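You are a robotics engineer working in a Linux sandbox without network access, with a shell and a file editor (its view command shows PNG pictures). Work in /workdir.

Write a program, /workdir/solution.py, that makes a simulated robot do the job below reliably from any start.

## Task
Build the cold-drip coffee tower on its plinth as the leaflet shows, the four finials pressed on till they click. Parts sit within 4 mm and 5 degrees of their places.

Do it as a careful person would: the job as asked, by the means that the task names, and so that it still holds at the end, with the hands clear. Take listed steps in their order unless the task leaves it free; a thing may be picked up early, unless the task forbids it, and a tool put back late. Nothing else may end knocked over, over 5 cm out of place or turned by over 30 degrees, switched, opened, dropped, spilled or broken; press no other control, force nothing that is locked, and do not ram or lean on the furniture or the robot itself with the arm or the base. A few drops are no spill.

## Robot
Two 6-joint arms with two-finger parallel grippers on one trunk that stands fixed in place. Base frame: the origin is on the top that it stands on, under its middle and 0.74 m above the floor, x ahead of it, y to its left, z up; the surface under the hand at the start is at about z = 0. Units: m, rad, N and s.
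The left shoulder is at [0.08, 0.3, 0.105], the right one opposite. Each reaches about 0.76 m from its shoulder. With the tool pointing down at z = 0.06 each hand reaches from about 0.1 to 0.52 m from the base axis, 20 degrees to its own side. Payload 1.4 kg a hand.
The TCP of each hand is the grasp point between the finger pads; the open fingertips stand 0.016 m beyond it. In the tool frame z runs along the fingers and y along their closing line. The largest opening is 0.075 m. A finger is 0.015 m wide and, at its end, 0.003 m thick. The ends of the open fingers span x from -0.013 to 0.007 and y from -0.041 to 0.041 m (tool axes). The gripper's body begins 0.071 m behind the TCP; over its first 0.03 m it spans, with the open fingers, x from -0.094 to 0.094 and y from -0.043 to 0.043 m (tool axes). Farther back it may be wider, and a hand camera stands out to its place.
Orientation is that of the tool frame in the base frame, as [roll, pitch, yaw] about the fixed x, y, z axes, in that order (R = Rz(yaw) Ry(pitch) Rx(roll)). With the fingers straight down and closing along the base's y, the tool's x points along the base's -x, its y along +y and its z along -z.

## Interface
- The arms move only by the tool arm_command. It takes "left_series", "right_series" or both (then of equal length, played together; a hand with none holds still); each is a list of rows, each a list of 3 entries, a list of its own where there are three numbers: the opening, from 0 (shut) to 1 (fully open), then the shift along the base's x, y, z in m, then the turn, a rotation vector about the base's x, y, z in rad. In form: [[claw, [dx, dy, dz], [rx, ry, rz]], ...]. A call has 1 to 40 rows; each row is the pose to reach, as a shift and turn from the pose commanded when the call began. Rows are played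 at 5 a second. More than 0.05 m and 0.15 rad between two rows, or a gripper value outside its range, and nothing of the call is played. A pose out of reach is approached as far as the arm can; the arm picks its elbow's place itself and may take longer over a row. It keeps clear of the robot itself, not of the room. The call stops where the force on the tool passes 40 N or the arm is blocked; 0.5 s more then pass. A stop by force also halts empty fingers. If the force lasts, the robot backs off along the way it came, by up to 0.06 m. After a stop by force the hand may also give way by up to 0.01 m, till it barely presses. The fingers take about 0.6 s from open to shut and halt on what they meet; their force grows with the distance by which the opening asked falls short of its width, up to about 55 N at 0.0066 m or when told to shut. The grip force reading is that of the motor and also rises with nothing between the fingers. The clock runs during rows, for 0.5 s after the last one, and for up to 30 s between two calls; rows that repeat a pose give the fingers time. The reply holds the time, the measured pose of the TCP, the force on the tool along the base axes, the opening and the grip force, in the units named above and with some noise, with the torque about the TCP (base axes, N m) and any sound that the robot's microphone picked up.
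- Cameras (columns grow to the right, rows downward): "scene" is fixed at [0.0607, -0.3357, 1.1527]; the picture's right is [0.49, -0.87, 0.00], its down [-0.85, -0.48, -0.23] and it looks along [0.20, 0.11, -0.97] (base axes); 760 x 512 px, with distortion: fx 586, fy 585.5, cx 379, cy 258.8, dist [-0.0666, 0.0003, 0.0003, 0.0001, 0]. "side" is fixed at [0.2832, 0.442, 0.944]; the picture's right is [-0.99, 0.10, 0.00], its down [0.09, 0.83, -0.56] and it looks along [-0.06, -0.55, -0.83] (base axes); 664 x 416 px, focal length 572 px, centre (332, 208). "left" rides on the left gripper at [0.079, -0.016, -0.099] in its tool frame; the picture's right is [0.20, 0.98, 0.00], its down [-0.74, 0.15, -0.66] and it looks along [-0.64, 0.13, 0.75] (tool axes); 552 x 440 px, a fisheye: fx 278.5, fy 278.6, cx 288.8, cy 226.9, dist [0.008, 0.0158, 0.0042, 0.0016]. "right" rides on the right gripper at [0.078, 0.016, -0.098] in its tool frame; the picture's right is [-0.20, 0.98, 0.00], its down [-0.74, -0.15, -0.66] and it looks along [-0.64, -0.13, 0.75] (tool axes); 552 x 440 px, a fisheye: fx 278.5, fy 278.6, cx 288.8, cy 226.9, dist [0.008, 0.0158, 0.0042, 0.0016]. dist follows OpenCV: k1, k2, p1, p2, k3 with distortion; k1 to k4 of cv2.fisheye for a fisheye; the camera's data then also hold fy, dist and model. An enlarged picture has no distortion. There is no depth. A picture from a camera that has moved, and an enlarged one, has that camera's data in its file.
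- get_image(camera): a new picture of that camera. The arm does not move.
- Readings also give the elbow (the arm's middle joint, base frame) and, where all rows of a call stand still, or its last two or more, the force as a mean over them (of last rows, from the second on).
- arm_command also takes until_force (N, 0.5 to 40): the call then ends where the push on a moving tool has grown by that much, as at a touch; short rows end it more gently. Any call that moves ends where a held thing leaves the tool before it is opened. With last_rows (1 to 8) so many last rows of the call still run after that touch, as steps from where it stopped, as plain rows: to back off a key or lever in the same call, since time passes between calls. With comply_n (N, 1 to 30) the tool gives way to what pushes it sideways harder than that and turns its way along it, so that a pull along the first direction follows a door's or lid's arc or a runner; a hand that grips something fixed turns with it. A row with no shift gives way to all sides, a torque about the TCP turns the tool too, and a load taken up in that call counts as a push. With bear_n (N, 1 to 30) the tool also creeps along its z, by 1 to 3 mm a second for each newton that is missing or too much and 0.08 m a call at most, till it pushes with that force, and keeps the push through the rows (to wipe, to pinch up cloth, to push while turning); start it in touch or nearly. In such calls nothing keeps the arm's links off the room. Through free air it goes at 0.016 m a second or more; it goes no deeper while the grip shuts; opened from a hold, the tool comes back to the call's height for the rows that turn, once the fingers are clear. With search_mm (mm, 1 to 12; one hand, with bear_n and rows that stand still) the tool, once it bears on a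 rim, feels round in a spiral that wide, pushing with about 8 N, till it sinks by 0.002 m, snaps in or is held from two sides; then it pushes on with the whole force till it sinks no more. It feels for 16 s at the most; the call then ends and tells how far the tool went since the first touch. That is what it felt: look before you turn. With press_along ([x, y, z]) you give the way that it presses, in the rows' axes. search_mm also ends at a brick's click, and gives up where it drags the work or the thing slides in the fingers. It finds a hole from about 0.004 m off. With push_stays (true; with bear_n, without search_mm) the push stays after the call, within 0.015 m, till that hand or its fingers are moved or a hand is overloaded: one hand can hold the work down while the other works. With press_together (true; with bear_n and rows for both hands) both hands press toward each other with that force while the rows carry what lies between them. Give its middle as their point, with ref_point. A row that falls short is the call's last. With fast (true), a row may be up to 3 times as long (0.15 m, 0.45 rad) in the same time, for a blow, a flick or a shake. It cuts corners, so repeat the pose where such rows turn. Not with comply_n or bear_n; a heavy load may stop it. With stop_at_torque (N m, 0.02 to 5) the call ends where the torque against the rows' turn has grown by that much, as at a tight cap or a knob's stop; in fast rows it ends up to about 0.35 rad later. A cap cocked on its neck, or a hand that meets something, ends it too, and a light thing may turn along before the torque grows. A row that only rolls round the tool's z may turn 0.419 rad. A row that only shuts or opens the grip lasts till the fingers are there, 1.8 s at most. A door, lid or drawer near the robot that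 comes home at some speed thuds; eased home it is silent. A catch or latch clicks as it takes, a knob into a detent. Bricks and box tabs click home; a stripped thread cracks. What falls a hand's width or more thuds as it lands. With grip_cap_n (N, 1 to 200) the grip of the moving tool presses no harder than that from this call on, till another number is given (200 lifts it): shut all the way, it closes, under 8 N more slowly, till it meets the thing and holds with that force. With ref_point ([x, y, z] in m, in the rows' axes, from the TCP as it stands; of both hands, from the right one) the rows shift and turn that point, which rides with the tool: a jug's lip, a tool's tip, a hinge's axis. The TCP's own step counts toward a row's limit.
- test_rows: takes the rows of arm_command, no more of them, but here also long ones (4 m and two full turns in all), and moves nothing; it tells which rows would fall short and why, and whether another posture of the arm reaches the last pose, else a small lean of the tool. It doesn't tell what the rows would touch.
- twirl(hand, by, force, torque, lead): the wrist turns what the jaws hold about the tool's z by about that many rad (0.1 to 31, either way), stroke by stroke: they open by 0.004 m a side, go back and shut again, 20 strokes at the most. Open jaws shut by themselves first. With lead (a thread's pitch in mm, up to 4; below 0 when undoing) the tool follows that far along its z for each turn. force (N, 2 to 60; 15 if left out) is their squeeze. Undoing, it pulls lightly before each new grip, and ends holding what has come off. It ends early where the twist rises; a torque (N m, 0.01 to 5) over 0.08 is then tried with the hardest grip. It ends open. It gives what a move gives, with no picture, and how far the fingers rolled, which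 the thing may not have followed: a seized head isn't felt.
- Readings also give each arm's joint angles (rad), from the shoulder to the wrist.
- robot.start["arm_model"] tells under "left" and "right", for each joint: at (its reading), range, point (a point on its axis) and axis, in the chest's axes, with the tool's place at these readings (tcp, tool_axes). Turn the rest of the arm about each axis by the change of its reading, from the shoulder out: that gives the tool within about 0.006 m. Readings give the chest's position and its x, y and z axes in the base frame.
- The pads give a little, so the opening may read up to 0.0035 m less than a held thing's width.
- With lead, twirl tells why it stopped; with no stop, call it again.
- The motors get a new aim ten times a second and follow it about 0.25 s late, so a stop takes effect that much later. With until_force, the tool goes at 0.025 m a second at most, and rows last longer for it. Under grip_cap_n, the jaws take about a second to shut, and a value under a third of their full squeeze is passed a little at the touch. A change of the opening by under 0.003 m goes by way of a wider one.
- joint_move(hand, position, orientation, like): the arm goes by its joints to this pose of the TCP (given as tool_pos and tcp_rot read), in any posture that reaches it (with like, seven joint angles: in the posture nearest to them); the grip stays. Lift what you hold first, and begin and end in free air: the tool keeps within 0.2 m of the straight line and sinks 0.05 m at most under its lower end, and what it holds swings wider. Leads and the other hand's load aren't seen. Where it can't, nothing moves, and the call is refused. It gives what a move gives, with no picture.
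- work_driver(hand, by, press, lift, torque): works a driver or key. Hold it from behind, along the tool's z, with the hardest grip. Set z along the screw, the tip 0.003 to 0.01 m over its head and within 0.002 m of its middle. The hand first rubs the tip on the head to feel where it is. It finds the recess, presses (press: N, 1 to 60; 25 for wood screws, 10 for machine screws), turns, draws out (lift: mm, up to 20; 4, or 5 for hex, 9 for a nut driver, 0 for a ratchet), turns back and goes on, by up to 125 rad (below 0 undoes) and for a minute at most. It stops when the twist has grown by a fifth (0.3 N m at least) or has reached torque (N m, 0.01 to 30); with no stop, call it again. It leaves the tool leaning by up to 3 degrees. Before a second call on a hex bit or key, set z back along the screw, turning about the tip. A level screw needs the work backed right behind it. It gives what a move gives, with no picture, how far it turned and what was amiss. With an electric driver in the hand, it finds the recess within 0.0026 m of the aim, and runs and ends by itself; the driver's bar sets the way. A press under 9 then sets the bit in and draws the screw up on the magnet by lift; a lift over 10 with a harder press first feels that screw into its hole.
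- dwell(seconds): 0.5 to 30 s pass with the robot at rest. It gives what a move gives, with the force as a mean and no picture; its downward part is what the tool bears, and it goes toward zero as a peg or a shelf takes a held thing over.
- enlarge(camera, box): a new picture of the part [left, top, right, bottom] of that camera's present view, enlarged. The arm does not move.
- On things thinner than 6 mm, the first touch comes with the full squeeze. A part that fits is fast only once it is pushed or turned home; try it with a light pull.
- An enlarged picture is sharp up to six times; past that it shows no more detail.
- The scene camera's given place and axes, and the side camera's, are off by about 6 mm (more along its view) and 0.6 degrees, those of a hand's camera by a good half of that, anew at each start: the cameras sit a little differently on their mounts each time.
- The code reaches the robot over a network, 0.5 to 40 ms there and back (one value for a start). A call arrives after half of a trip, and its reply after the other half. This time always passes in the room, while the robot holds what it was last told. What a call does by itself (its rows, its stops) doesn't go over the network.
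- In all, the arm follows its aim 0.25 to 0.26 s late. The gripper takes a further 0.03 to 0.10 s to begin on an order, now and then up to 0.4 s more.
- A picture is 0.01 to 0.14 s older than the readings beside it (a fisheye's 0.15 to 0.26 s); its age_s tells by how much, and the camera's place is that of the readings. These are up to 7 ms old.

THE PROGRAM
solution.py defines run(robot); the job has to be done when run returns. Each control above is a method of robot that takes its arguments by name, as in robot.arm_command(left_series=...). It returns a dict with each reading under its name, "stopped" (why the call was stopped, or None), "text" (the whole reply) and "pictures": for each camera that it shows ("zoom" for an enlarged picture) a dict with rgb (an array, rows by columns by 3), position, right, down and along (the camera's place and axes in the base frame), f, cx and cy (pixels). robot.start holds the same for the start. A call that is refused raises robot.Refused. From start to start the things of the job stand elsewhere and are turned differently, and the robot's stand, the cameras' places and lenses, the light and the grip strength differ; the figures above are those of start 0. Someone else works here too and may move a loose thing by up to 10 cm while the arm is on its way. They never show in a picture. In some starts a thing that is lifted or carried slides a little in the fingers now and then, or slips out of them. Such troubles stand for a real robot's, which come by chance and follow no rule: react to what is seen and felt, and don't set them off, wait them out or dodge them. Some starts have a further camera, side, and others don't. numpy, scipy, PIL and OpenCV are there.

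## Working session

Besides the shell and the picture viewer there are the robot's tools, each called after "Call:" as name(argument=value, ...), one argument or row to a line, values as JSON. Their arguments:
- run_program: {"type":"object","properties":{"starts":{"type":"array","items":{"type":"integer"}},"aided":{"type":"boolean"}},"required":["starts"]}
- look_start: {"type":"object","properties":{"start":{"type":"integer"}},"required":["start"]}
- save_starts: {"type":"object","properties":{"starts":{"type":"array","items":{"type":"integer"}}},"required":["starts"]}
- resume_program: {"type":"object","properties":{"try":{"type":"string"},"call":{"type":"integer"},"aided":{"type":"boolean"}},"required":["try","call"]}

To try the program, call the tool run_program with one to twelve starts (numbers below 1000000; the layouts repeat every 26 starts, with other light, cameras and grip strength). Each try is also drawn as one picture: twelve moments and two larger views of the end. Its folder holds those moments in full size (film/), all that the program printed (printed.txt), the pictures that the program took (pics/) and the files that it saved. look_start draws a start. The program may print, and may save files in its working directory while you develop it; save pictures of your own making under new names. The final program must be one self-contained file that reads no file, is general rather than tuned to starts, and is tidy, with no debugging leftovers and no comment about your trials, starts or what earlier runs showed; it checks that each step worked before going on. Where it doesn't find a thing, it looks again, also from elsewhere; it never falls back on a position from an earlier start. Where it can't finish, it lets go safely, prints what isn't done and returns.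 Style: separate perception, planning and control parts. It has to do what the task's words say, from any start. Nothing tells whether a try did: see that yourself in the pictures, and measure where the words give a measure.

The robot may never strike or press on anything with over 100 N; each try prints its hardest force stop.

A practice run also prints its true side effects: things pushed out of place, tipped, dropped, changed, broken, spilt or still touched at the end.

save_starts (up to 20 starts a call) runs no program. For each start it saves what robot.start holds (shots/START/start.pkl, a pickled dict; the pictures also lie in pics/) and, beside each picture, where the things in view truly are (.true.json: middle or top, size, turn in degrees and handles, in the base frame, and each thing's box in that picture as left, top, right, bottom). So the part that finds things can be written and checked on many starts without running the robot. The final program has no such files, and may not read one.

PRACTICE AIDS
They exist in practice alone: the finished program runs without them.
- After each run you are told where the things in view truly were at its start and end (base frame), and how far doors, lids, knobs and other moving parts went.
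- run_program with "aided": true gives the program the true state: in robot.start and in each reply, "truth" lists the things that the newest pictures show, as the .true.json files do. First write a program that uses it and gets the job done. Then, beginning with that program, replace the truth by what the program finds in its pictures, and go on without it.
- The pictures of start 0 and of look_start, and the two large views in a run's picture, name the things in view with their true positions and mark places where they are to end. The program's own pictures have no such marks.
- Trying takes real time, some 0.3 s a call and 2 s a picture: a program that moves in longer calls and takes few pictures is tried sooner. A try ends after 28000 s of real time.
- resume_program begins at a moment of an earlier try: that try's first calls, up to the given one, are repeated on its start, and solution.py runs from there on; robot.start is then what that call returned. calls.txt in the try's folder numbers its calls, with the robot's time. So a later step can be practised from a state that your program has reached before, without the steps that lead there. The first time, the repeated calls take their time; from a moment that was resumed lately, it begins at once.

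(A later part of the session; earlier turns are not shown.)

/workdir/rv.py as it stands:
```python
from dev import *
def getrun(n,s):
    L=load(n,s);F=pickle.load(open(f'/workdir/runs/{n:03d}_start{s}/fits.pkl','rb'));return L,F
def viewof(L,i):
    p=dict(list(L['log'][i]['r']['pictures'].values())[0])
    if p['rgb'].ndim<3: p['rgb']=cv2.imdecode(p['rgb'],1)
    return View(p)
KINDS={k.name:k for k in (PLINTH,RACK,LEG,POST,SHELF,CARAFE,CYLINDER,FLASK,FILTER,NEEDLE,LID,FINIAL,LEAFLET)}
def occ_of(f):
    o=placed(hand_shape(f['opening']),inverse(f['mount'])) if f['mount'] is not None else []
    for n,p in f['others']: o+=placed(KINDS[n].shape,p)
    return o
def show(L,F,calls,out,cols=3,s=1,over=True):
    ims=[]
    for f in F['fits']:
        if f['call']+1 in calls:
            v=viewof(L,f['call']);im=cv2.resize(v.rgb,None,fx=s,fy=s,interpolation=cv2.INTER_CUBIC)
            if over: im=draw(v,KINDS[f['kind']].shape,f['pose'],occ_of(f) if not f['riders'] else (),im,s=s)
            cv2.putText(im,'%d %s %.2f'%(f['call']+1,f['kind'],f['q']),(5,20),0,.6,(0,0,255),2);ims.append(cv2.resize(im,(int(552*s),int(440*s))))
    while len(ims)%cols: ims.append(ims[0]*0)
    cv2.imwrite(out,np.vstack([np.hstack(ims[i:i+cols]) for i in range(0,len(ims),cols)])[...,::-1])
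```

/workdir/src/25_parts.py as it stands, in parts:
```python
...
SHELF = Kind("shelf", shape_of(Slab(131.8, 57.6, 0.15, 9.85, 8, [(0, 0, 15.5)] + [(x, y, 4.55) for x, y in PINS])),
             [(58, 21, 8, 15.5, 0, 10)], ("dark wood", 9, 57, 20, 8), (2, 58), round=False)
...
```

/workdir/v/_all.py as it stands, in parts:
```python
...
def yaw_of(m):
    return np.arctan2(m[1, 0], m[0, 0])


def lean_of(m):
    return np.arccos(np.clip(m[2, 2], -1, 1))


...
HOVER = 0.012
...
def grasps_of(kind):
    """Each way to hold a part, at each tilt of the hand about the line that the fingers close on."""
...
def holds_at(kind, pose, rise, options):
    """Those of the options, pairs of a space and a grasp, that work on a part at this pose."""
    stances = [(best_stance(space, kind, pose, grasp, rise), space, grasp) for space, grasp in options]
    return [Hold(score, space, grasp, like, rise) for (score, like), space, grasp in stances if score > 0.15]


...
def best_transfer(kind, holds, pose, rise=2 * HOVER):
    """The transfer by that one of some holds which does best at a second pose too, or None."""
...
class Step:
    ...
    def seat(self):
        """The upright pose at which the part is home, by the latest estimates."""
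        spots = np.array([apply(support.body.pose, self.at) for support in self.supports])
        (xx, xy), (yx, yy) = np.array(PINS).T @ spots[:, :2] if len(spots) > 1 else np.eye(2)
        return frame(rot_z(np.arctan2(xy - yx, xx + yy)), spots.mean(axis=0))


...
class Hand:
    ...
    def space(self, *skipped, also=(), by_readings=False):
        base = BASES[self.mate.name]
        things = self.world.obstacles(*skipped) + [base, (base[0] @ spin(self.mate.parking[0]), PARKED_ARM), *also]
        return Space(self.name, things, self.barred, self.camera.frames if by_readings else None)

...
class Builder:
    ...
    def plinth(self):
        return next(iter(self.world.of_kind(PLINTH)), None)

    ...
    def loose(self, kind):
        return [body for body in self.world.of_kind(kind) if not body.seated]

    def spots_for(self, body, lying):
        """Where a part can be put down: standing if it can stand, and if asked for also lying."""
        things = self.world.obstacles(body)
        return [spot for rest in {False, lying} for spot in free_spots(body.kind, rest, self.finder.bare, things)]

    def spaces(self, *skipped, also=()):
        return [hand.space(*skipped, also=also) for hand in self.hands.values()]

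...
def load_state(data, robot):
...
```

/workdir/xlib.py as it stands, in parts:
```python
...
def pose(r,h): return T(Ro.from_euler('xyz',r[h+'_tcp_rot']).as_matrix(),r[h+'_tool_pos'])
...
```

```bash
cd /workdir && wc -l src/*.py && cat m8.py && cat src/55_steps.py
```

```text
    12 src/00_head.py
   101 src/10_geom.py
   175 src/20_solids.py
   121 src/25_parts.py
   188 src/30_view.py
   112 src/35_build.py
   154 src/40_belief.py
    82 src/42_spot.py
   167 src/44_world.py
   215 src/46_find.py
   252 src/50_plan.py
    75 src/55_steps.py
   181 src/60_arm.py
   299 src/70_hand.py
   263 src/80_job.py
  2397 total
from rv import *
class R: pass
L,F=getrun(18,110);b=load_state(open('runs/018_start110/state_05_337.bin','rb').read(),R());w=b.world
x=b.loose(LEG)[0];x.peg=None;x.pose=[p for n,p in F['bodies'] if n=='wooden leg' and lies(p)][0];print(x.pose[:3,2:].T)
for k in range(3):
    t=time.time();body,tr=b.choose(b.steps[5]);print(body.kind.name,body.pose[:3,3],tr.source.space.hand,tr.score,tr.direct,tr.target.pose[:3,3],time.time()-t)
    body.pose=tr.target.pose
    if tr.direct: break
# ---------------------------------------------------------------- planning: the leaflet's steps

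@dataclass(eq=False)
class Step:
    """A part and its seat, which lies at (mm) from the mean of its supports.

    The part meets its fit depth mm before it is home, and is clear of the tower rise mm above home. guides are the
    earlier steps whose parts the cameras go by; play is the miss (mm) that is good enough to try the fit.
    """
    kind: Kind
    supports: list
    at: tuple
    depth: float
    rise: float
    play: float
    guides: list
    body: Body = None

    def __post_init__(self):
        self.at, self.depth, self.rise, self.play = (np.divide(x, 1000) for x in (self.at, self.depth, self.rise, self.play))

    def seat(self):
        """The upright pose at which the part is home, by the latest estimates."""
        spots = np.array([apply(support.body.pose, self.at) for support in self.supports])
        (xx, xy), (yx, yy) = np.array(PINS).T @ spots[:, :2] if len(spots) > 1 else np.eye(2)
        return frame(rot_z(np.arctan2(xy - yx, xx + yy)), spots.mean(axis=0))


TOWER = np.array([(58, 21, 8, 0, 20, 226), drum(29, 186, 286)]) / 1000


def leaflet_steps():
    plinth = Step(PLINTH, [], (0, 0, 0), 0, 0, 0, [])
    carafe = Step(CARAFE, [plinth], (0, 0, 20), 6, 11, 1.0, [plinth])
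    legs = [Step(LEG, [plinth], (x, y, 20), 11, 11, 0.7, [plinth]) for x, y in PINS]
    lower = Step(SHELF, legs, (0, 0, 84), 21, 21, 0.7, [plinth, *legs])
    cylinder = Step(CYLINDER, [lower], (0, 0, -6), 16, 27, 0.6, [lower])
    drip = Step(FILTER, [cylinder], (0, 0, 20), 46, 46, 1.0, [lower, cylinder])
    posts = [Step(POST, [leg], (0, 0, 94), 11, 11, 0.7, [lower, leg]) for leg in legs]
    upper = Step(SHELF, posts, (0, 0, 78), 20, 20, 0.7, [lower, *posts])
    finials = [Step(FINIAL, [post], (0, 0, 88), 10, 10, 0.6, [upper, post]) for post in posts]
    flask = Step(FLASK, [upper], (0, 0, -6), 16, 24, 0.6, [upper])
    needle = Step(NEEDLE, [flask], (0, 0, 6), 13.5, 67, 0.7, [upper, flask])
    lid = Step(LID, [needle], (0, 0, 60), 34, 34, 0.7, [flask, needle])
    return [plinth, carafe, *legs, lower, cylinder, drip, *posts, upper, *finials, flask, needle, lid]


def free_spots(kind, lying, bare, things):
    """Standing or lying poses, spread over the bare table, with room for a part and the fingers round it."""
    extent, apart = (np.hypot(kind.radius, kind.height / 2) - 0.01, 0.07) if lying else (kind.radius, 0.04)
    room = cv2.distanceTransform(bare.astype(np.uint8), cv2.DIST_L2, 5)[::3, ::3].ravel() * TopView.CELL
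    points = np.c_[TopView.GRID[::3, ::3].reshape(-1, 2), np.zeros(len(room))]
    reach = np.min([np.linalg.norm((points - shoulder(hand))[:, :2], axis=1) for hand in SIDES], axis=0)
    room = np.minimum(room + 0.015, block_distances(points + 0.01 * UP, things + STAND))
    room[(points[:, 0] < 0.08) | (reach < 0.17) | (reach > 0.45)] = 0
    chosen = []
    while room.max() > extent + 0.03:
        chosen.append(points[room.argmax()])
        room[np.linalg.norm(points - chosen[-1], axis=1) < apart] = 0
    return [frame(pos=point) @ rest for point in chosen for rest in kind.rests(8) if lies(rest) == lying]


def vantage_points(space, point, count):
    """Postures, far apart and well clear of everything, from which the hand's camera sees a point."""
    poses = np.array([frame(rot_z(yaw) @ rot_y(np.pi - tilt), point) @ shift(0.02, 0, -distance)
                      for yaw in np.arange(0, 2 * np.pi, np.pi / 8) for tilt in (0.1, 0.35, 0.6, 0.85)
                      for distance in (0.13, 0.17, 0.22)])
    joints = joints_for(space.hand, poses)
    joints = joints[(joint_margin(joints) > 0.1) & (joints[:, 2] > 0.6) & (np.abs(joints[:, 5]) < 1.5)]
    if len(joints):
        joints = joints[space.clearance(joints, hand_balls(space.hand, WIDEST)) > 0.027]
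    chosen = list(joints[np.argsort(np.abs(joints[:, 4:]).sum(axis=1))[:1]])
    while 0 < len(chosen) < min(count, len(joints)):
        chosen.append(joints[np.linalg.norm((joints[:, None] - chosen) * [2, 2, 2, 1, 1, 0.5], axis=2).min(axis=1).argmax()])
    return chosen[:1] + sorted(chosen[1:], key=lambda posture: posture[5])
```

```bash
cd /workdir && cat src/50_plan.py
```

```text
# ---------------------------------------------------------------- planning: free space, grasps and paths

TRUNK = [(np.eye(4), np.array([drum(75, 0, 80), drum(35, 0, 900)]) / 1000)]
BASES = {hand: (shift(*shoulder(hand)[:2], 0), np.array([(14, 84, 24, 0, 0, 60), drum(52, 60, 135)]) / 1000)
         for hand in SIDES}
STAND = TRUNK + list(BASES.values())
GUARD_BALLS = np.array([(x, y, z, 28) for x, z in ((-75, -66), (-11, -55)) for y in (-35, 35)]) / 1000
PARKED_ARM = np.array([drum(55, 50, 200), (70, 0, 55, 0, 200, 270), (130, 0, 60, 0, 270, 580)]) / 1000
TILTS = np.radians([-90, -65, -30, -20, -10, 0, 8, 16, 24, 30, 36, 42, 48, 56, 65, 75, 82, 90, 105, 120])
HOVER = 0.012


def folded(swing):
    """A posture, high above the kit, in which an arm swings freely and its camera looks ahead."""
    return np.array([swing, -0.7, 1.6, 1.47, 0, 0])


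class Space:
    """What one arm must keep clear of: the table, itself, barred postures and things (pairs of a pose and blocks).

    Where postures are readings, true_frames gives the links' frames for them.
    """

    def __init__(self, hand, things, barred, true_frames=None):
        self.hand, self.things, self.barred = hand, list(things) + TRUNK, np.reshape(barred, (-1, 6))
        self.true_frames = true_frames

    def gaps(self, joints, on_tool):
        """For each posture, the gap to the things (less an allowance that grows up the arm) and to the arm itself."""
        frames = link_frames(self.hand, joints)
        true = self.true_frames(joints) if self.true_frames else frames
        centres, radii = robot_balls(true, on_tool)
        far = np.linalg.norm(centres - apply_each(true[:, 6], (0, 0, 0.014))[:, None], axis=2)
        above_table = np.where(far < 0.045, centres[..., 2] + 0.01, centres[..., 2])
        outer = np.minimum(block_distances(centres, self.things), above_table) - radii - np.minimum(0.05 * far, 0.008)
        guarded = np.r_[on_tool, GUARD_BALLS]
        centres = robot_balls(frames, guarded)[0][:, :len(guarded)]
        upper_arm = (centres - frames[:, 1, None, :3, 3]) @ frames[:, 1, :3, :3]
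        upper_arm[..., 2] -= np.clip(upper_arm[..., 2], 0, LINKS[2, 2])
        own = np.minimum(np.linalg.norm(upper_arm, axis=2) - 0.04, block_distances(centres, [BASES[self.hand]]))
        return outer.min(axis=1), (own - guarded[:, 3]).min(axis=1)

    def clearance(self, joints, on_tool):
        return np.minimum(*self.gaps(joints, on_tool))

    def bars(self, joints):
        return np.any(np.abs(joints[:, None] - self.barred).max(axis=2) < 0.15, axis=1)


def load_balls(kind, in_tool):
    """Balls that roughly fill a held part, in the tool's frame."""
    balls = []
    for half_x, half_y, corner, _, bottom, top in kind.blocks:
        radius = min(corner, max((top - bottom) / 2, 0.004), 0.012)
        spots = corner * circle(10) * (1 - radius / corner) if corner > radius else np.zeros((1, 3))
        if half_x:
            spots = np.array(list(itertools.product(np.linspace(-1, 1, 9) * (half_x + corner - radius),
                                                    np.linspace(-1, 1, 3) * (half_y + corner - radius), [0])))
        levels = np.linspace(bottom + radius, max(top - radius, bottom + radius), int((top - bottom) / 0.016) + 1)
        balls += [np.r_[apply(in_tool, spot + level * UP), radius] for spot in spots for level in levels]
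    return np.array(balls)


@dataclass
class Grasp:
    """The tool's pose in a part's frame, the part's width between the pads, and the opening to come and go with."""
    pose: np.ndarray
    width: float
    opening: float
    merit: float


def grasps_of(kind):
    """Each way to hold a part, at each tilt of the hand about the line that the fingers close on."""
    holds = [(np.eye(4), kind.grip[1], 0.018, 1.0)]
    if kind is SHELF:
        for side in (-1, 1):
            off_middle, by_hole_and_side = shift(0.03 * side, 0, 0), shift(-0.002, 0.0213 * side, 0)
            by_hole_and_end = frame(rot_z(np.pi / 2), (0.0395 * side, -0.002, 0))
            holds += [(off_middle, kind.grip[1], 0.018, 0.7), (by_hole_and_end, 0.053, 0.012, 0.6),
                      (by_hole_and_side, 0.0153, 0.011, 0.55)]
    for (place, width, spare, merit), tilt in itertools.product(holds, TILTS):
        height = kind.grip[0] + 0.006 * np.cos(tilt) + max(0.007 * np.sin(tilt), -0.005 * np.sin(tilt))
        past_axis = 0.006 if abs(tilt) < 1.0 else min(0.006, width / 2 - 0.001)
        pose = place @ frame(rot_y(np.pi - tilt), height * UP) @ shift(0, 0, past_axis - 0.016)
        yield Grasp(pose, width, min(width + spare, WIDEST), merit / (1 + 0.4 * abs(tilt - 0.15)))
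    for tilt, roll in itertools.product((-0.3, -0.15), (-0.23, 0.23)) if kind is FINIAL else ():
        pose = frame(rot_y(np.pi - tilt) @ rot_x(roll), 0.0155 * UP) @ shift(0, 0, -0.011)
        yield Grasp(pose, kind.grip[1], kind.grip[1] + 0.012, 0.5)


def lower_grasps(kind):
    """Grasps nearer to the foot of a rod, by which it can be drawn out of a tight place."""
    for grasp, drop in itertools.product(grasps_of(kind), (0.024, 0.047)):
        for flip in (np.eye(4), frame(rot_y(np.pi), 2 * (kind.grip[0] + 0.006) * UP)):
            yield replace(grasp, pose=shift(0, 0, -drop) @ flip @ grasp.pose, merit=0.7 * grasp.merit)


def likenesses(kind):
    """The turns about its own axis that leave a part looking the same."""
    count = 36 if kind.round else 2
    return np.array([spin(2 * np.pi * k / count) for k in range(count)])


def hover_height(kind, pose):
    """How far the hand rises from its grasp till the fingertips are clear of the part."""
    return HOVER + (kind.radius + 0.008 if lies(pose) else kind.height - kind.grip[0])


def best_stance(space, kind, pose, grasp, rise):
    """Of the like poses of a part, the one at which the grasp is easiest, with a score that is positive if it works."""
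    poses = pose @ likenesses(kind)
    lifts = np.array([shift(0, 0, z) for z in np.linspace(0, max(rise, hover_height(kind, pose)), 4)])
    joints = joints_for(space.hand, lifts[:, None] @ poses @ grasp.pose)
    margin = np.minimum(joint_margin(joints), np.nan_to_num(joints[..., 2]) - 0.4).min(axis=0)
    tips = apply(grasp.pose, [(x, y * grasp.opening / 2, 0.016) for x in (-0.005, 0.007) for y in (-1, 1)])
    scrapes = (poses[:, 2, :3] @ tips.T + poses[:, 2, 3:]).min(axis=1) < -0.003
    score = np.minimum(margin / 0.2, 1) * ~(scrapes | space.bars(joints[0]) | space.bars(joints[-1]))
    usable = np.flatnonzero(score > 0)
    if len(usable):
        gaps = space.gaps(joints[:, usable].reshape(-1, 6), hand_balls(space.hand, grasp.opening))
        outer, own = (gap.reshape(4, -1).min(axis=0) for gap in gaps)
        twist = np.abs(joints[0, usable, 4]) + 0.5 * np.abs(joints[0, usable, 5])
        stretch = np.maximum(1.2 - joints[0, usable, 2], 0)
        score[usable] = np.min([score[usable], (outer + 0.002) / 0.014, (own + 0.012) / 0.042], axis=0)
        score[usable] /= 1 + 0.15 * twist + 0.4 * stretch
    return score.max(), poses[score.argmax()]


@dataclass
class Hold:
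    """A hand, its grasp, the like pose of the part that the grasp refers to, and how far the hand rises from there."""
    score: float
    space: Space
    grasp: Grasp
    pose: np.ndarray
    rise: float


def holds_at(kind, pose, rise, options):
    """Those of the options, pairs of a space and a grasp, that work on a part at this pose."""
    stances = [(best_stance(space, kind, pose, grasp, rise), space, grasp) for space, grasp in options]
    return [Hold(score, space, grasp, like, rise) for (score, like), space, grasp in stances if score > 0.15]


@dataclass
class Transfer:
    """One grasp where it takes a part and where it leaves it: at its seat, or else on the table to be taken anew."""
    score: float
    source: Hold
    target: Hold
    direct: bool = True


def best_transfer(kind, holds, pose, rise=2 * HOVER):
    """The transfer by that one of some holds which does best at a second pose too, or None."""
    best = None
    for hold in sorted(holds, key=lambda h: -h.score * h.grasp.merit):
        if not best or 1.2 * hold.score * hold.grasp.merit > best.score:
            for other in holds_at(kind, pose, rise, [(hold.space, hold.grasp)]):
                low, high = sorted((hold.score, other.score))
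                best = better(best, Transfer(low * (1 + 0.2 * high) * hold.grasp.merit, hold, other))
    return best


def better(a, b):
    return b if b and (not a or b.score > a.score) else a


def plan_transfer(spaces, kind, source, target, rise, spots):
    """The best way to take a part to a target, directly or by way of one of some spots, or None."""
    options = list(itertools.product(spaces, grasps_of(kind)))
    firsts = holds_at(kind, source, 2 * HOVER, options)
    best = best_transfer(kind, firsts, target, rise)
    if spots and kind.slender and lies(source):
        firsts += holds_at(kind, source, 2 * HOVER, itertools.product(spaces, lower_grasps(kind)))
    lasts = holds_at(kind, target, rise, options) if firsts and spots else []
    for spot in spots:
        onward = best_transfer(kind, lasts, spot)
        if onward and (not best or 0.4 * onward.score > best.score) and (there := best_transfer(kind, firsts, spot)):
            best = better(best, replace(there, score=0.4 * min(there.score, onward.score), direct=False))
    return best


def plan_clearing(spaces, later, kind, source, spots):
    """The best way to take a part to a spot where it can still be held in the later spaces, or None."""
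    firsts, best = holds_at(kind, source, 2 * HOVER, itertools.product(spaces, grasps_of(kind))), None
    for spot in spots:
        there = best_transfer(kind, firsts, spot)
        if there and (not best or there.score > best.score):
            holds = holds_at(kind, spot, 2 * HOVER, itertools.product(later, grasps_of(kind)))
            ease = sum(min(hold.score, 1) for hold in holds) / (len(later) * len(TILTS))
            best = better(best, replace(there, score=there.score * ease, direct=False))
    return best


def postures_between(hand, a, b, pace):
    """Postures on the straight line from a to b (without a), at most pace apart at the tool."""
    poses = tool_pose(hand, np.linspace(a, b, 6))
    steps = np.array([step_between(*pair) for pair in itertools.pairwise(poses)])
    length = 5 * max(np.linalg.norm(steps[:, :3], axis=1).max(), np.linalg.norm(steps[:, 3:], axis=1).max() / 3)
    return np.linspace(a, b, int(max(length, np.abs(b - a).max() / 4) / pace) + 2)[1:]


def way_stations(hand, joints):
    """Postures higher up than a given one, from just above it to the folded arm."""
    pose = tool_pose(hand, joints)
    inward = unit((shoulder(hand) - pose[:3, 3]) * [1, 1, 0])
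    lifts = np.array([frame(pos=rise * (UP + back * inward))
                      for rise in (0.03, 0.06, 0.1, 0.15, 0.21, 0.28) for back in (-0.4, 0, 0.4, 1.0, 2.5)])
    above = joints_for(hand, lifts @ pose)
    above = above[np.all(np.isfinite(above), axis=1) & (np.abs(above[:, 0] - joints[0]) < 0.5)]
    high = [folded(joints[0]) + [0, lean, bend, 0, *wrist]
            for lean, bend in ((0, 0), (0.25, -0.5), (0, 0.35)) for wrist in (joints[4:], (0, 0))]
    return np.clip(np.r_[above, high], LOWER + 0.06, UPPER - 0.06)


def plan_path(space, start, goal, on_tool, allowed):
    """Corner postures of a short path that keeps high and clear of everything and is allowed, or None."""
    ends = space.true_frames(np.array([start, goal]))[:, 6, :3, 3]
    end_gaps = space.clearance(np.array([start, goal]), on_tool)

    def penalty(postures):
        points = space.true_frames(postures)[:, None, 6, :3, 3]
        wanted = np.minimum(end_gaps, 0.008) - 0.003 + 0.12 * np.linalg.norm(points - ends, axis=2)
        lack = np.minimum(wanted.min(axis=1), 0.025) - space.clearance(postures, on_tool)
        heights = ends[:, 2] + 0.6 * np.linalg.norm((points - ends)[..., :2], axis=2)
        low = np.minimum(heights.min(axis=1), 0.15) - points[:, 0, 2]
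        return np.where(lack < 0.008, 150 * np.maximum(lack, 0) + 3 * np.maximum(low, 0), np.inf)

    stations = np.r_[way_stations(space.hand, start), way_stations(space.hand, goal)]
    nodes = np.r_[[start, goal], stations[np.isfinite(penalty(stations))]]
    points = tool_pose(space.hand, nodes)[:, :3, 3]
    costs = 0.05 + np.linalg.norm(points - points[:, None], axis=2) + 0.12 * np.abs(nodes - nodes[:, None]).max(axis=2)
    checked, refusals = set(), 0
    for _ in range(800):
        before, route = dijkstra(costs, indices=0, return_predecessors=True)[1], [1]
        while route[0] > 0:
            route.insert(0, before[route[0]])
        if route[0] < 0 or refusals > 12:
            return None
        legs = list(itertools.pairwise(route))
        if checked.issuperset(legs):
            if allowed(nodes[route[1:]]):
                return nodes[route[1:]]
            refusals += 1
            for leg in legs:
                costs[leg] += 0.5
        for a, b in set(legs) - checked:
            costs[a, b] += penalty(postures_between(space.hand, nodes[a], nodes[b], 0.012)).max()
            checked.add((a, b))
    return None
```

```bash
cd /workdir && cat src/80_job.py
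```

```text
# ---------------------------------------------------------------- the job

class Stuck(Exception):
    """The job cannot go on."""


class Builder:
    """Works through the leaflet, and puts right what goes wrong on the way."""
    STANCES = [(1.7, -0.35, 1.35, 1.45), (0, -0.35, 1.35, 1.45), (2.4, 0.3, 0.5, 1.45), (0.9, -0.35, 1.35, 1.45)]
    ATTEMPTS = 8

    def __init__(self, robot):
        self.world = World(robot)
        self.finder = Finder(self.world)
        self.hands = {name: Hand(self.world, self.finder, name) for name in SIDES}
        for hand, mate in itertools.permutations(self.hands.values()):
            hand.mate, hand.arm.other = mate, mate.arm
        self.steps = leaflet_steps()

    @property
    def plinth(self):
        return next(iter(self.world.of_kind(PLINTH)), None)

    def call_up(self, hand, *bodies):
        """Gets a hand ready for work, and its mate out of the way."""
        hand.mate.park(self.plinth)
        if not hand.calibrated:
            hand.calibrate([self.plinth, *self.world.of_kind(RACK), *bodies])

    def hiding_places(self):
        """Where a thing was last seen, and points round the tower and the arms' bases, the nearest to it first."""
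        last = self.plinth.pose[:3, 3] if self.finder.last_loss is None else self.finder.last_loss
        rings = [apply(pose, 0.11 * circle(4)) for pose in (self.plinth.pose, *(base for base, _ in BASES.values()))]
        return sorted([last, *np.concatenate(rings)], key=lambda point: np.linalg.norm(point - last))

    def close_views(self, point, count):
        """Pairs of a hand and a posture in which its camera sees a point, for the nearer hand if it has any."""
        hands = sorted(self.hands.values(), key=lambda hand: np.linalg.norm(point - shoulder(hand.name)))
        views = [(hand, posture) for hand in hands for posture in vantage_points(hand.space(), point, count)]
        return views[:count]

    def viewpoints(self):
        """Moves the arms on and on, and yields each camera that then shows something new."""
        for count, (swing, *posture) in enumerate(self.STANCES):
            for hand in self.hands.values():
                with suppress(Mishap):
                    hand.travel(np.r_[swing * SIDES[hand.name], posture, 0, 0])
            yield from self.world.fixed[:1 + (count > 0)]
        for point in self.hiding_places() if self.plinth else ():
            for hand, posture in self.close_views(point, 2):
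                with suppress(Mishap):
                    self.call_up(hand)
                    hand.travel(posture)
                    yield hand.camera

    def confirm(self, suspect):
        """Whether a hand's camera finds a suspect from two sides, which also tells just how it rests."""
        outcomes = []
        for hand, posture in self.close_views(suspect.kind.middle(suspect.pose), 4):
            with suppress(Mishap):
                self.call_up(hand)
                hand.travel(posture)
                if self.world.in_sight(hand.camera, suspect):
                    outcomes.append(bool(self.world.look(hand.camera, suspect, upset=suspect.drift(0.004))))
            if 2 in (outcomes.count(True), outcomes.count(False)):
                break
        note('  confirm', suspect.kind.name, outcomes, suspect.kind.middle(suspect.pose).round(3), round(np.degrees(lean_of(suspect.pose))))
        return outcomes.count(True) > outcomes.count(False)

    def survey(self, least_views=1):
        """Looks for whatever is missing from one viewpoint after another, and then once more with less care."""
        for least_quality in (0.72, 0.62):
            for count, camera in enumerate(self.viewpoints(), 1):
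                for suspect in self.finder.scan(camera, least_quality):
                    self.finder.examine(suspect, self.confirm)
                note('survey', camera.name, {k.name: n for k, n in self.finder.missing().items()})
                if count >= least_views and not self.finder.missing():
                    return

    def begin(self):
        """Finds the kit, and where each hand is to park: facing the plinth or, if that is near, turned outward."""
        for hand in self.hands.values():
            with suppress(Mishap):
                hand.arm.follow([folded(0)], 0.035)
                hand.arm.restate_aim()
        self.survey(2)
        if not self.plinth:
            raise Stuck("the plinth was not found")
        self.steps[0].body, self.finder.foreign = self.plinth, self.finder.covered
        for hand in self.hands.values():
            x, y, _ = self.plinth.pose[:3, 3] - shoulder(hand.name)
            hand.parking = folded(np.arctan2(y, x) + 1.3 * SIDES[hand.name] * (np.hypot(x, y) < 0.28))

    def loose(self, kind):
        return [body for body in self.world.of_kind(kind) if not body.seated]

    def spots_for(self, body, lying):
        """Where a part can be put down: standing if it can stand, and if asked for also lying."""
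        things = self.world.obstacles(body)
        return [spot for rest in {False, lying} for spot in free_spots(body.kind, rest, self.finder.bare, things)]

    def spaces(self, *skipped, also=()):
        return [hand.space(*skipped, also=also) for hand in self.hands.values()]

    def clearing(self, body, *keep_off):
        """A part with the transfer that takes it to open ground, clear of the tower and some other things, or None."""
        things = [(self.plinth.pose, TOWER), *keep_off]
        spots = free_spots(body.kind, False, self.finder.bare, self.world.obstacles(body) + things)
        transfer = plan_clearing(self.spaces(body), self.spaces(body, also=things), body.kind, body.pose, spots)
        return transfer and (body, transfer)

    def clear_for_tower(self):
        """The clearing of a part that the tower would shut in, if there is one."""
        for body in [body for kind in (SHELF, CYLINDER, FILTER, FINIAL, FLASK, LID) for body in self.loose(kind)]:
            options = itertools.product(self.spaces(body, also=[(self.plinth.pose, TOWER)]), grasps_of(body.kind))
            if not holds_at(body.kind, body.pose, 2 * HOVER, options) and (clearing := self.clearing(body)):
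                return clearing
        return None

    def clear_for(self, body):
        """The clearing of the nearest part that keeps the fingers from another, if there is one."""
        middle = body.kind.middle(body.pose)
        gaps = {other: block_distances([middle], [(other.pose, other.kind.bulk)])[0]
                for kind in STOCK if kind.grip.any() for other in self.loose(kind) if other is not body}
        for other in sorted((other for other in gaps if gaps[other] < 0.1), key=gaps.get):
            if clearing := self.clearing(other, (frame(pos=middle * [1, 1, 0]), np.array([drum(0.08, 0, 0.02)]))):
                return clearing
        return None

    def choose(self, step):
        """The part to take for a step, and the transfer to make with it."""
        if step is self.steps[1] and (clearing := self.clear_for_tower()):
            return clearing
        loose = self.loose(step.kind)
        if not loose:
            raise Stuck(f"no {step.kind.name} was found")
        for indirect in (False, True):
            options = []
            for body in loose:
                spots = self.spots_for(body, lies(body.pose)) if indirect else []
                transfer = plan_transfer(self.spaces(body), step.kind, body.pose, step.seat(), step.rise + HOVER, spots)
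                if transfer:
                    parked = self.hands[transfer.source.space.hand].parked
                    options.append((transfer.score * (0.85 if parked else 1), body, transfer))
            best = max(options, key=lambda option: option[0], default=None)
            if best and (indirect or best[0] > 0.2):
                return best[1:]
        if clearing := self.clear_for(loose[0]):
            return clearing
        raise Stuck(f"there is no way to take a {step.kind.name} to its seat")

    def fetch(self, step):
        """Picks up a part for a step. Returns the hand that holds it, or None if it had to be put down on the way."""
        self.finder.take_stock(self.world.fixed[0])
        if self.finder.stale or not self.loose(step.kind):
            self.survey()
        for _ in range(30):
            body, transfer = self.choose(step)
            hand = self.hands[transfer.source.space.hand]
            self.call_up(hand, body)
            if hand.admits(transfer.source) and hand.admits(transfer.target):
                break
        else:
            raise Stuck(f"the arms cannot get to the {step.kind.name}")
        note('STEP', body.kind.name, hand.name, round(transfer.score, 2), round(np.degrees(np.pi - lean_of(transfer.source.grasp.pose))), transfer.source.grasp.width, transfer.direct or (transfer.target.pose[:2, 3], lies(transfer.target.pose)), 'LYING' * int(lies(body.pose)))
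        hand.pick(body, transfer.source)
        if transfer.direct:
            return hand
        hand.put_down(transfer.target.pose)
        return None

    def holder(self):
        return next((hand for hand in self.hands.values() if hand.load), None)

    def mount(self, step):
        hand = self.holder()
        if hand and hand.load.kind is not step.kind:
            self.set_aside(hand)
        elif hand := hand or self.fetch(step):
            body = hand.load
            if not hand.fastened():
                hand.place(step)
            fastened = hand.fastened()
            hand.let_go()
            self.verify(hand, step, body, fastened)

    def verify(self, hand, step, body, fastened):
        """Checks that the part that was let go of stands on its seat."""
        world, guides, twist = self.world, [guide.body for guide in step.guides], 0.02 * (not step.kind.round)
        world.doubt(body, variances([0.0012] * 3, [0.02, 0.02, twist]))
        for guide in step.supports:
            world.doubt(guide.body, standing(0.0004) * (guide.kind is not PLINTH))
        world.look(hand.camera, guides[0])
        upset = variances([0.003] * 3, [0.05, 0.05, 2 * twist])
        seen = [bool(world.look(hand.camera, body, upset=upset)), world.compare(hand.onlookers, body, guides)]
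        seat = step.seat()
        miss = body.pose[:3, 3] - seat[:3, 3]
        note('  placed', seen, (miss * 1000).round(1), round(np.degrees(lean_of(body.pose)), 1))
        if not fastened and not any(seen):
            self.finder.lose(body)
            raise Mishap(f"the {step.kind.name} is not seen on its seat")
        if not fastened and (np.hypot(*miss[:2]) > 0.0045 or miss[2] > 0.003 or lean_of(body.pose) > 0.085):
            raise Mishap(f"the {step.kind.name} is not home")
        pose = frame(rot_z(yaw_of(body.pose)), seat[:3, 3])
        world.rest_on(body, step.supports[0].body, pose, standing(step.play) + variances([0] * 5, twist / 2))
        world.look(hand.camera, body)
        body.seated, step.body = True, body

    def set_aside(self, hand):
        """Puts the held part down safely: on the table, standing if it can, or the needle in its cup."""
        body, peg = hand.load, ON_RACK[-1][1]
        option = [(hand.space(), replace(hand.grasp, pose=inverse(hand.in_tool)))]
        for rack in self.world.of_kind(RACK) * (body.kind is NEEDLE):
            if holds_at(NEEDLE, rack.pose @ peg, 2 * HOVER, option):
                support = Step(RACK, [], (0, 0, 0), 0, 0, 0, [], rack)
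                hand.place(Step(NEEDLE, [support], peg[:3, 3] * 1000, 13, 13, 0.7, [support]))
                hand.let_go()
                self.world.rest_on(body, rack, rack.pose @ peg, standing(0.001))
                body.peg = peg
                return
        for lying, gap in ((False, 0), (False, 0.006), (True, 0), (True, 0.015)):
            holds = [(hold.score, spot) for spot in self.spots_for(body, lying)
                     for hold in holds_at(body.kind, shift(0, 0, gap) @ spot, 2 * HOVER, option)]
            if holds:
                hand.put_down(max(holds, key=lambda hold: hold[0])[1], gap)
                return
        raise Mishap(f"there is no room to put the {body.kind.name} down")

    def recover(self, regrasp):
        for hand in self.hands.values():
            with suppress(Mishap):
                hand.recover()
        if regrasp and (hand := self.holder()):
            with suppress(Mishap):
                if hand.fastened():
                    return
                self.set_aside(hand)

    def build(self):
        for step in self.steps[1:]:
            note_state(self)
            for hand in self.hands.values():
                hand.barred = []
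            mishaps = 0
            for _ in range(self.ATTEMPTS):
                try:
                    if not step.body:
                        self.mount(step)
                except Mishap as mishap:
                    note('MISHAP', mishap)
                    mishaps += 1
                    self.recover(regrasp=mishaps % 2 == 0)
            if not step.body:
                raise Stuck(f"the {step.kind.name} could not be seated")

    def finish(self):
        """Leaves the hands empty and clear."""
        for _ in range(3):
            if self.holder():
                self.recover(regrasp=True)
        for hand in self.hands.values():
            with suppress(Mishap):
                hand.travel(folded(1.7 * SIDES[hand.name]))
```

```bash
cd /workdir && cat rv.py | head -60; cat > m11.py <<'E'
from rv import *
import sys
class R: pass
b=load_state(open(sys.argv[1],'rb').read(),R());w=b.world
step=b.steps[13]
print('plinth',b.plinth.pose[:3,3].round(3),np.degrees(yaw_of(b.plinth.pose)))
for x in b.loose(SHELF):
    print(x.pose[:3,3].round(3),np.degrees(yaw_of(x.pose)))
    sp=b.spaces(x)
    options=list(itertools.product(sp,grasps_of(SHELF)))
    f=holds_at(SHELF,x.pose,2*HOVER,options)
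    l=holds_at(SHELF,step.seat(),step.rise+HOVER,options)
    d=lambda h:(h.space.hand[0],round(h.score,2),int(np.degrees(np.pi-lean_of(h.grasp.pose))),h.grasp.width)
    print('firsts',[d(h) for h in f]);print('lasts',[d(h) for h in l])
    spots=b.spots_for(x,False);print(len(spots))
    for s in spots:
        o=best_transfer(SHELF,l,s);t=best_transfer(SHELF,f,s)
        if o or t: print(s[:2,3].round(3),int(np.degrees(yaw_of(s))),o and round(o.score,2),t and round(t.score,2))
E
python m11.py runs/019_start96/state_13_692.bin | cut -c1-900 | head -60
```

```text
from dev import *
def getrun(n,s):
    L=load(n,s);F=pickle.load(open(f'/workdir/runs/{n:03d}_start{s}/fits.pkl','rb'));return L,F
def viewof(L,i):
    p=dict(list(L['log'][i]['r']['pictures'].values())[0])
    if p['rgb'].ndim<3: p['rgb']=cv2.imdecode(p['rgb'],1)
    return View(p)
KINDS={k.name:k for k in (PLINTH,RACK,LEG,POST,SHELF,CARAFE,CYLINDER,FLASK,FILTER,NEEDLE,LID,FINIAL,LEAFLET)}
def occ_of(f):
    o=placed(hand_shape(f['opening']),inverse(f['mount'])) if f['mount'] is not None else []
    for n,p in f['others']: o+=placed(KINDS[n].shape,p)
    return o
def show(L,F,calls,out,cols=3,s=1,over=True):
    ims=[]
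    for f in F['fits']:
        if f['call']+1 in calls:
            v=viewof(L,f['call']);im=cv2.resize(v.rgb,None,fx=s,fy=s,interpolation=cv2.INTER_CUBIC)
            if over: im=draw(v,KINDS[f['kind']].shape,f['pose'],occ_of(f) if not f['riders'] else (),im,s=s)
            cv2.putText(im,'%d %s %.2f'%(f['call']+1,f['kind'],f['q']),(5,20),0,.6,(0,0,255),2);ims.append(cv2.resize(im,(int(552*s),int(440*s))))
    while len(ims)%cols: ims.append(ims[0]*0)
    cv2.imwrite(out,np.vstack([np.hstack(ims[i:i+cols]) for i in range(0,len(ims),cols)])[...,::-1])
plinth [ 0.221  0.041 -0.   ] 89.6904365548103
[0.029 0.14  0.   ] 70.79785201442267
firsts []
lasts [('l', np.float64(0.39), 24, np.float64(0.058)), ('l', np.float64(0.88), 29, np.float64(0.058)), ('l', np.float64(0.91), 36, np.float64(0.058)), ('l', np.float64(0.9), 42, np.float64(0.058)), ('l', np.float64(0.89), 48, np.float64(0.058)), ('l', np.float64(0.87), 56, np.float64(0.058)), ('l', np.float64(0.76), 65, np.float64(0.058)), ('l', np.float64(0.36), 75, np.float64(0.058)), ('l', np.float64(0.25), 82, np.float64(0.058)), ('l', np.float64(0.3), 90, np.float64(0.058)), ('l', np.float64(0.3), 24, np.float64(0.058)), ('l', np.float64(0.71), 29, np.float64(0.058)), ('l', np.float64(0.9), 36, np.float64(0.058)), ('l', np.float64(0.88), 42, np.float64(0.058)), ('l', np.float64(0.87), 48, np.float64(0.058)), ('l', np.float64(0.86), 56, np.float64(0.058)), ('l', np.float64(0.84), 65, np.float64(0.058)), ('l', np.float64(0.83), 75, np.float64(0.058)), ('l', np.float64(0.81), 82, np.fl
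8
[ 0.366 -0.41 ] 0 0.89 None
[ 0.366 -0.41 ] 45 0.56 None
[ 0.366 -0.41 ] 90 0.8 None
[ 0.366 -0.41 ] 135 0.88 None
[0.087 0.58 ] 0 0.78 None
[0.087 0.58 ] 45 0.84 None
[0.087 0.58 ] 90 0.9 None
[0.087 0.58 ] 135 0.82 None
```

```bash
cd /workdir && python m11.py runs/019_start106/state_13_687.bin | cut -c1-900 | head -60; grep -E "STEP" runs/019_start106/notes.txt | grep -i shelf;  grep -E "STEP" runs/019_start96/notes.txt | grep -i shelf; grep -E "STEP" runs/016_start*/notes.txt | grep -i shelf | cut -c1-150
```

```text
plinth [ 0.257 -0.315  0.   ] 90.04882847532862
[ 0.043 -0.169 -0.   ] 0.20262992439533334
firsts []
lasts [('l', np.float64(0.7), 65, np.float64(0.058)), ('l', np.float64(0.4), 75, np.float64(0.058)), ('l', np.float64(0.27), 82, np.float64(0.058)), ('l', np.float64(0.33), 90, np.float64(0.058)), ('l', np.float64(0.9), 65, np.float64(0.058)), ('l', np.float64(0.93), 75, np.float64(0.058)), ('l', np.float64(0.93), 82, np.float64(0.058)), ('l', np.float64(0.84), 90, np.float64(0.058)), ('l', np.float64(0.79), 105, np.float64(0.058)), ('l', np.float64(0.43), 65, 0.0153), ('r', np.float64(0.35), 24, 0.053), ('r', np.float64(0.77), 29, 0.053), ('r', np.float64(0.97), 36, 0.053), ('r', np.float64(0.97), 42, 0.053), ('r', np.float64(0.96), 48, 0.053), ('r', np.float64(0.95), 56, 0.053), ('r', np.float64(0.76), 65, 0.053), ('r', np.float64(0.36), 75, 0.053), ('r', np.float64(0.36), 82, 0.053), ('r', np.float64(0.32), 24, 0.053), ('r', np.float64(0.71), 29, 0.053), ('r', np.float64(0.94), 36, 0.
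68
[ 0.366 -0.599] 0 0.5 None
[ 0.366 -0.599] 45 0.55 None
[ 0.366 -0.599] 90 0.5 None
[ 0.366 -0.599] 135 0.46 None
[ 0.348 -0.563] 0 0.49 None
[ 0.348 -0.563] 45 0.55 None
[ 0.348 -0.563] 90 0.5 None
[ 0.348 -0.563] 135 0.47 None
[ 0.384 -0.545] 0 0.49 None
[ 0.384 -0.545] 45 0.56 None
[ 0.384 -0.545] 90 0.51 None
[ 0.384 -0.545] 135 0.47 None
[ 0.348 -0.635] 0 0.5 None
[ 0.348 -0.635] 45 0.56 None
[ 0.348 -0.635] 90 0.49 None
[ 0.348 -0.635] 135 0.46 None
[ 0.402 -0.581] 0 0.49 None
[ 0.402 -0.581] 45 0.56 None
[ 0.402 -0.581] 90 0.51 None
[ 0.402 -0.581] 135 0.47 None
[ 0.321 -0.599] 0 0.5 None
[ 0.321 -0.599] 45 0.56 None
[ 0.321 -0.599] 90 0.49 None
[ 0.321 -0.599] 135 0.47 None
[ 0.393 -0.5  ] 0 0.48 None
[ 0.393 -0.5  ] 45 0.55 None
[ 0.393 -0.5  ] 90 0.52 None
[ 0.393 -0.5  ] 135 0.47 None
[ 0.33  -0.527] 0 0.49 None
[ 0.33  -0.527] 45 0.56 None
[ 0.33  -0.527] 90 0.49 None
[ 0.33  -0.527] 135 0.47 None
[ 0.411 -0.464] 0 0.47 None
[ 0.411 -0.464] 45 0.52 None
[ 0.411 -0.464] 90 0.51 None
[ 0.411 -0.464] 135 0.47 None
[ 0.303 -0.563] 0 0.5 None
[ 0.303 -0.563] 45 0.56 None
[ 0.303 -0.563] 90 0.49 None
[ 0.303 -0.563] 135 0.47 None
[ 0.42  -0.419] 0 0.47 None
[ 0.42  -0.419] 45 0.47 None
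[ 0.42  -0.419] 90 0.52 None
[ 0.42  -0.419] 135 0.48 None
[ 0.429 -0.545] 0 0.48 None
[ 0.429 -0.545] 45 0.55 None
[ 0.429 -0.545] 90 0.52 None
[ 0.429 -0.545] 135 0.47 None
[ 0.303 -0.635] 0 0.51 None
[ 0.303 -0.635] 45 0.56 None
[ 0.303 -0.635] 90 0.49 None
[ 0.303 -0.635] 135 0.47 None
[ 0.294 -0.509] 0 0.49 None
[ 0.294 -0.509] 45 0.12 None
[ 0.294 -0.509] 90 0.49 None
378 STEP shelf right 0.63 8 0.053 True 
331 STEP shelf left 0.94 8 0.058 True 
runs/016_start53/notes.txt:318 STEP shelf left 0.88 16 0.058 True
runs/016_start53/notes.txt:627 STEP shelf left 0.47 30 0.058 True
runs/016_start54/notes.txt:297 STEP shelf right 0.63 8 0.053 True
runs/016_start54/notes.txt:597 STEP shelf right 0.11 8 0.053 [ 0.375 -0.545]
runs/016_start54/notes.txt:637 STEP shelf right 0.5 36 0.053 True
runs/016_start55/notes.txt:281 STEP shelf left 0.92 8 0.058 True
runs/016_start55/notes.txt:614 STEP shelf left 0.53 30 0.058 True
runs/016_start57/notes.txt:317 STEP shelf right 0.84 8 0.058 True
runs/016_start57/notes.txt:618 STEP shelf left 0.5 36 0.058 True
runs/016_start58/notes.txt:401 STEP shelf left 0.83 36 0.058 True
runs/016_start58/notes.txt:729 STEP shelf left 0.78 36 0.058 True
runs/016_start60/notes.txt:315 STEP shelf left 0.89 16 0.058 True
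runs/016_start60/notes.txt:645 STEP shelf left 0.39 36 0.0153 True
runs/016_start64/notes.txt:300 STEP shelf right 0.88 24 0.058 True
runs/016_start64/notes.txt:604 STEP shelf right 0.46 36 0.053 True
runs/016_start65/notes.txt:310 STEP shelf left 0.84 24 0.058 True
runs/016_start65/notes.txt:619 STEP shelf right 0.76 42 0.058 True
runs/016_start66/notes.txt:257 STEP shelf right 0.63 8 0.053 True
runs/016_start66/notes.txt:561 STEP shelf right 0.46 36 0.053 True
runs/016_start67/notes.txt:282 STEP shelf right 0.77 8 0.058 True
runs/016_start67/notes.txt:583 STEP shelf right 0.46 30 0.053 True
runs/016_start68/notes.txt:309 STEP shelf right 0.91 8 0.058 True
runs/016_start68/notes.txt:631 STEP shelf left 0.56 36 0.058 True
runs/016_start69/notes.txt:337 STEP shelf right 0.63 8 0.053 True
```

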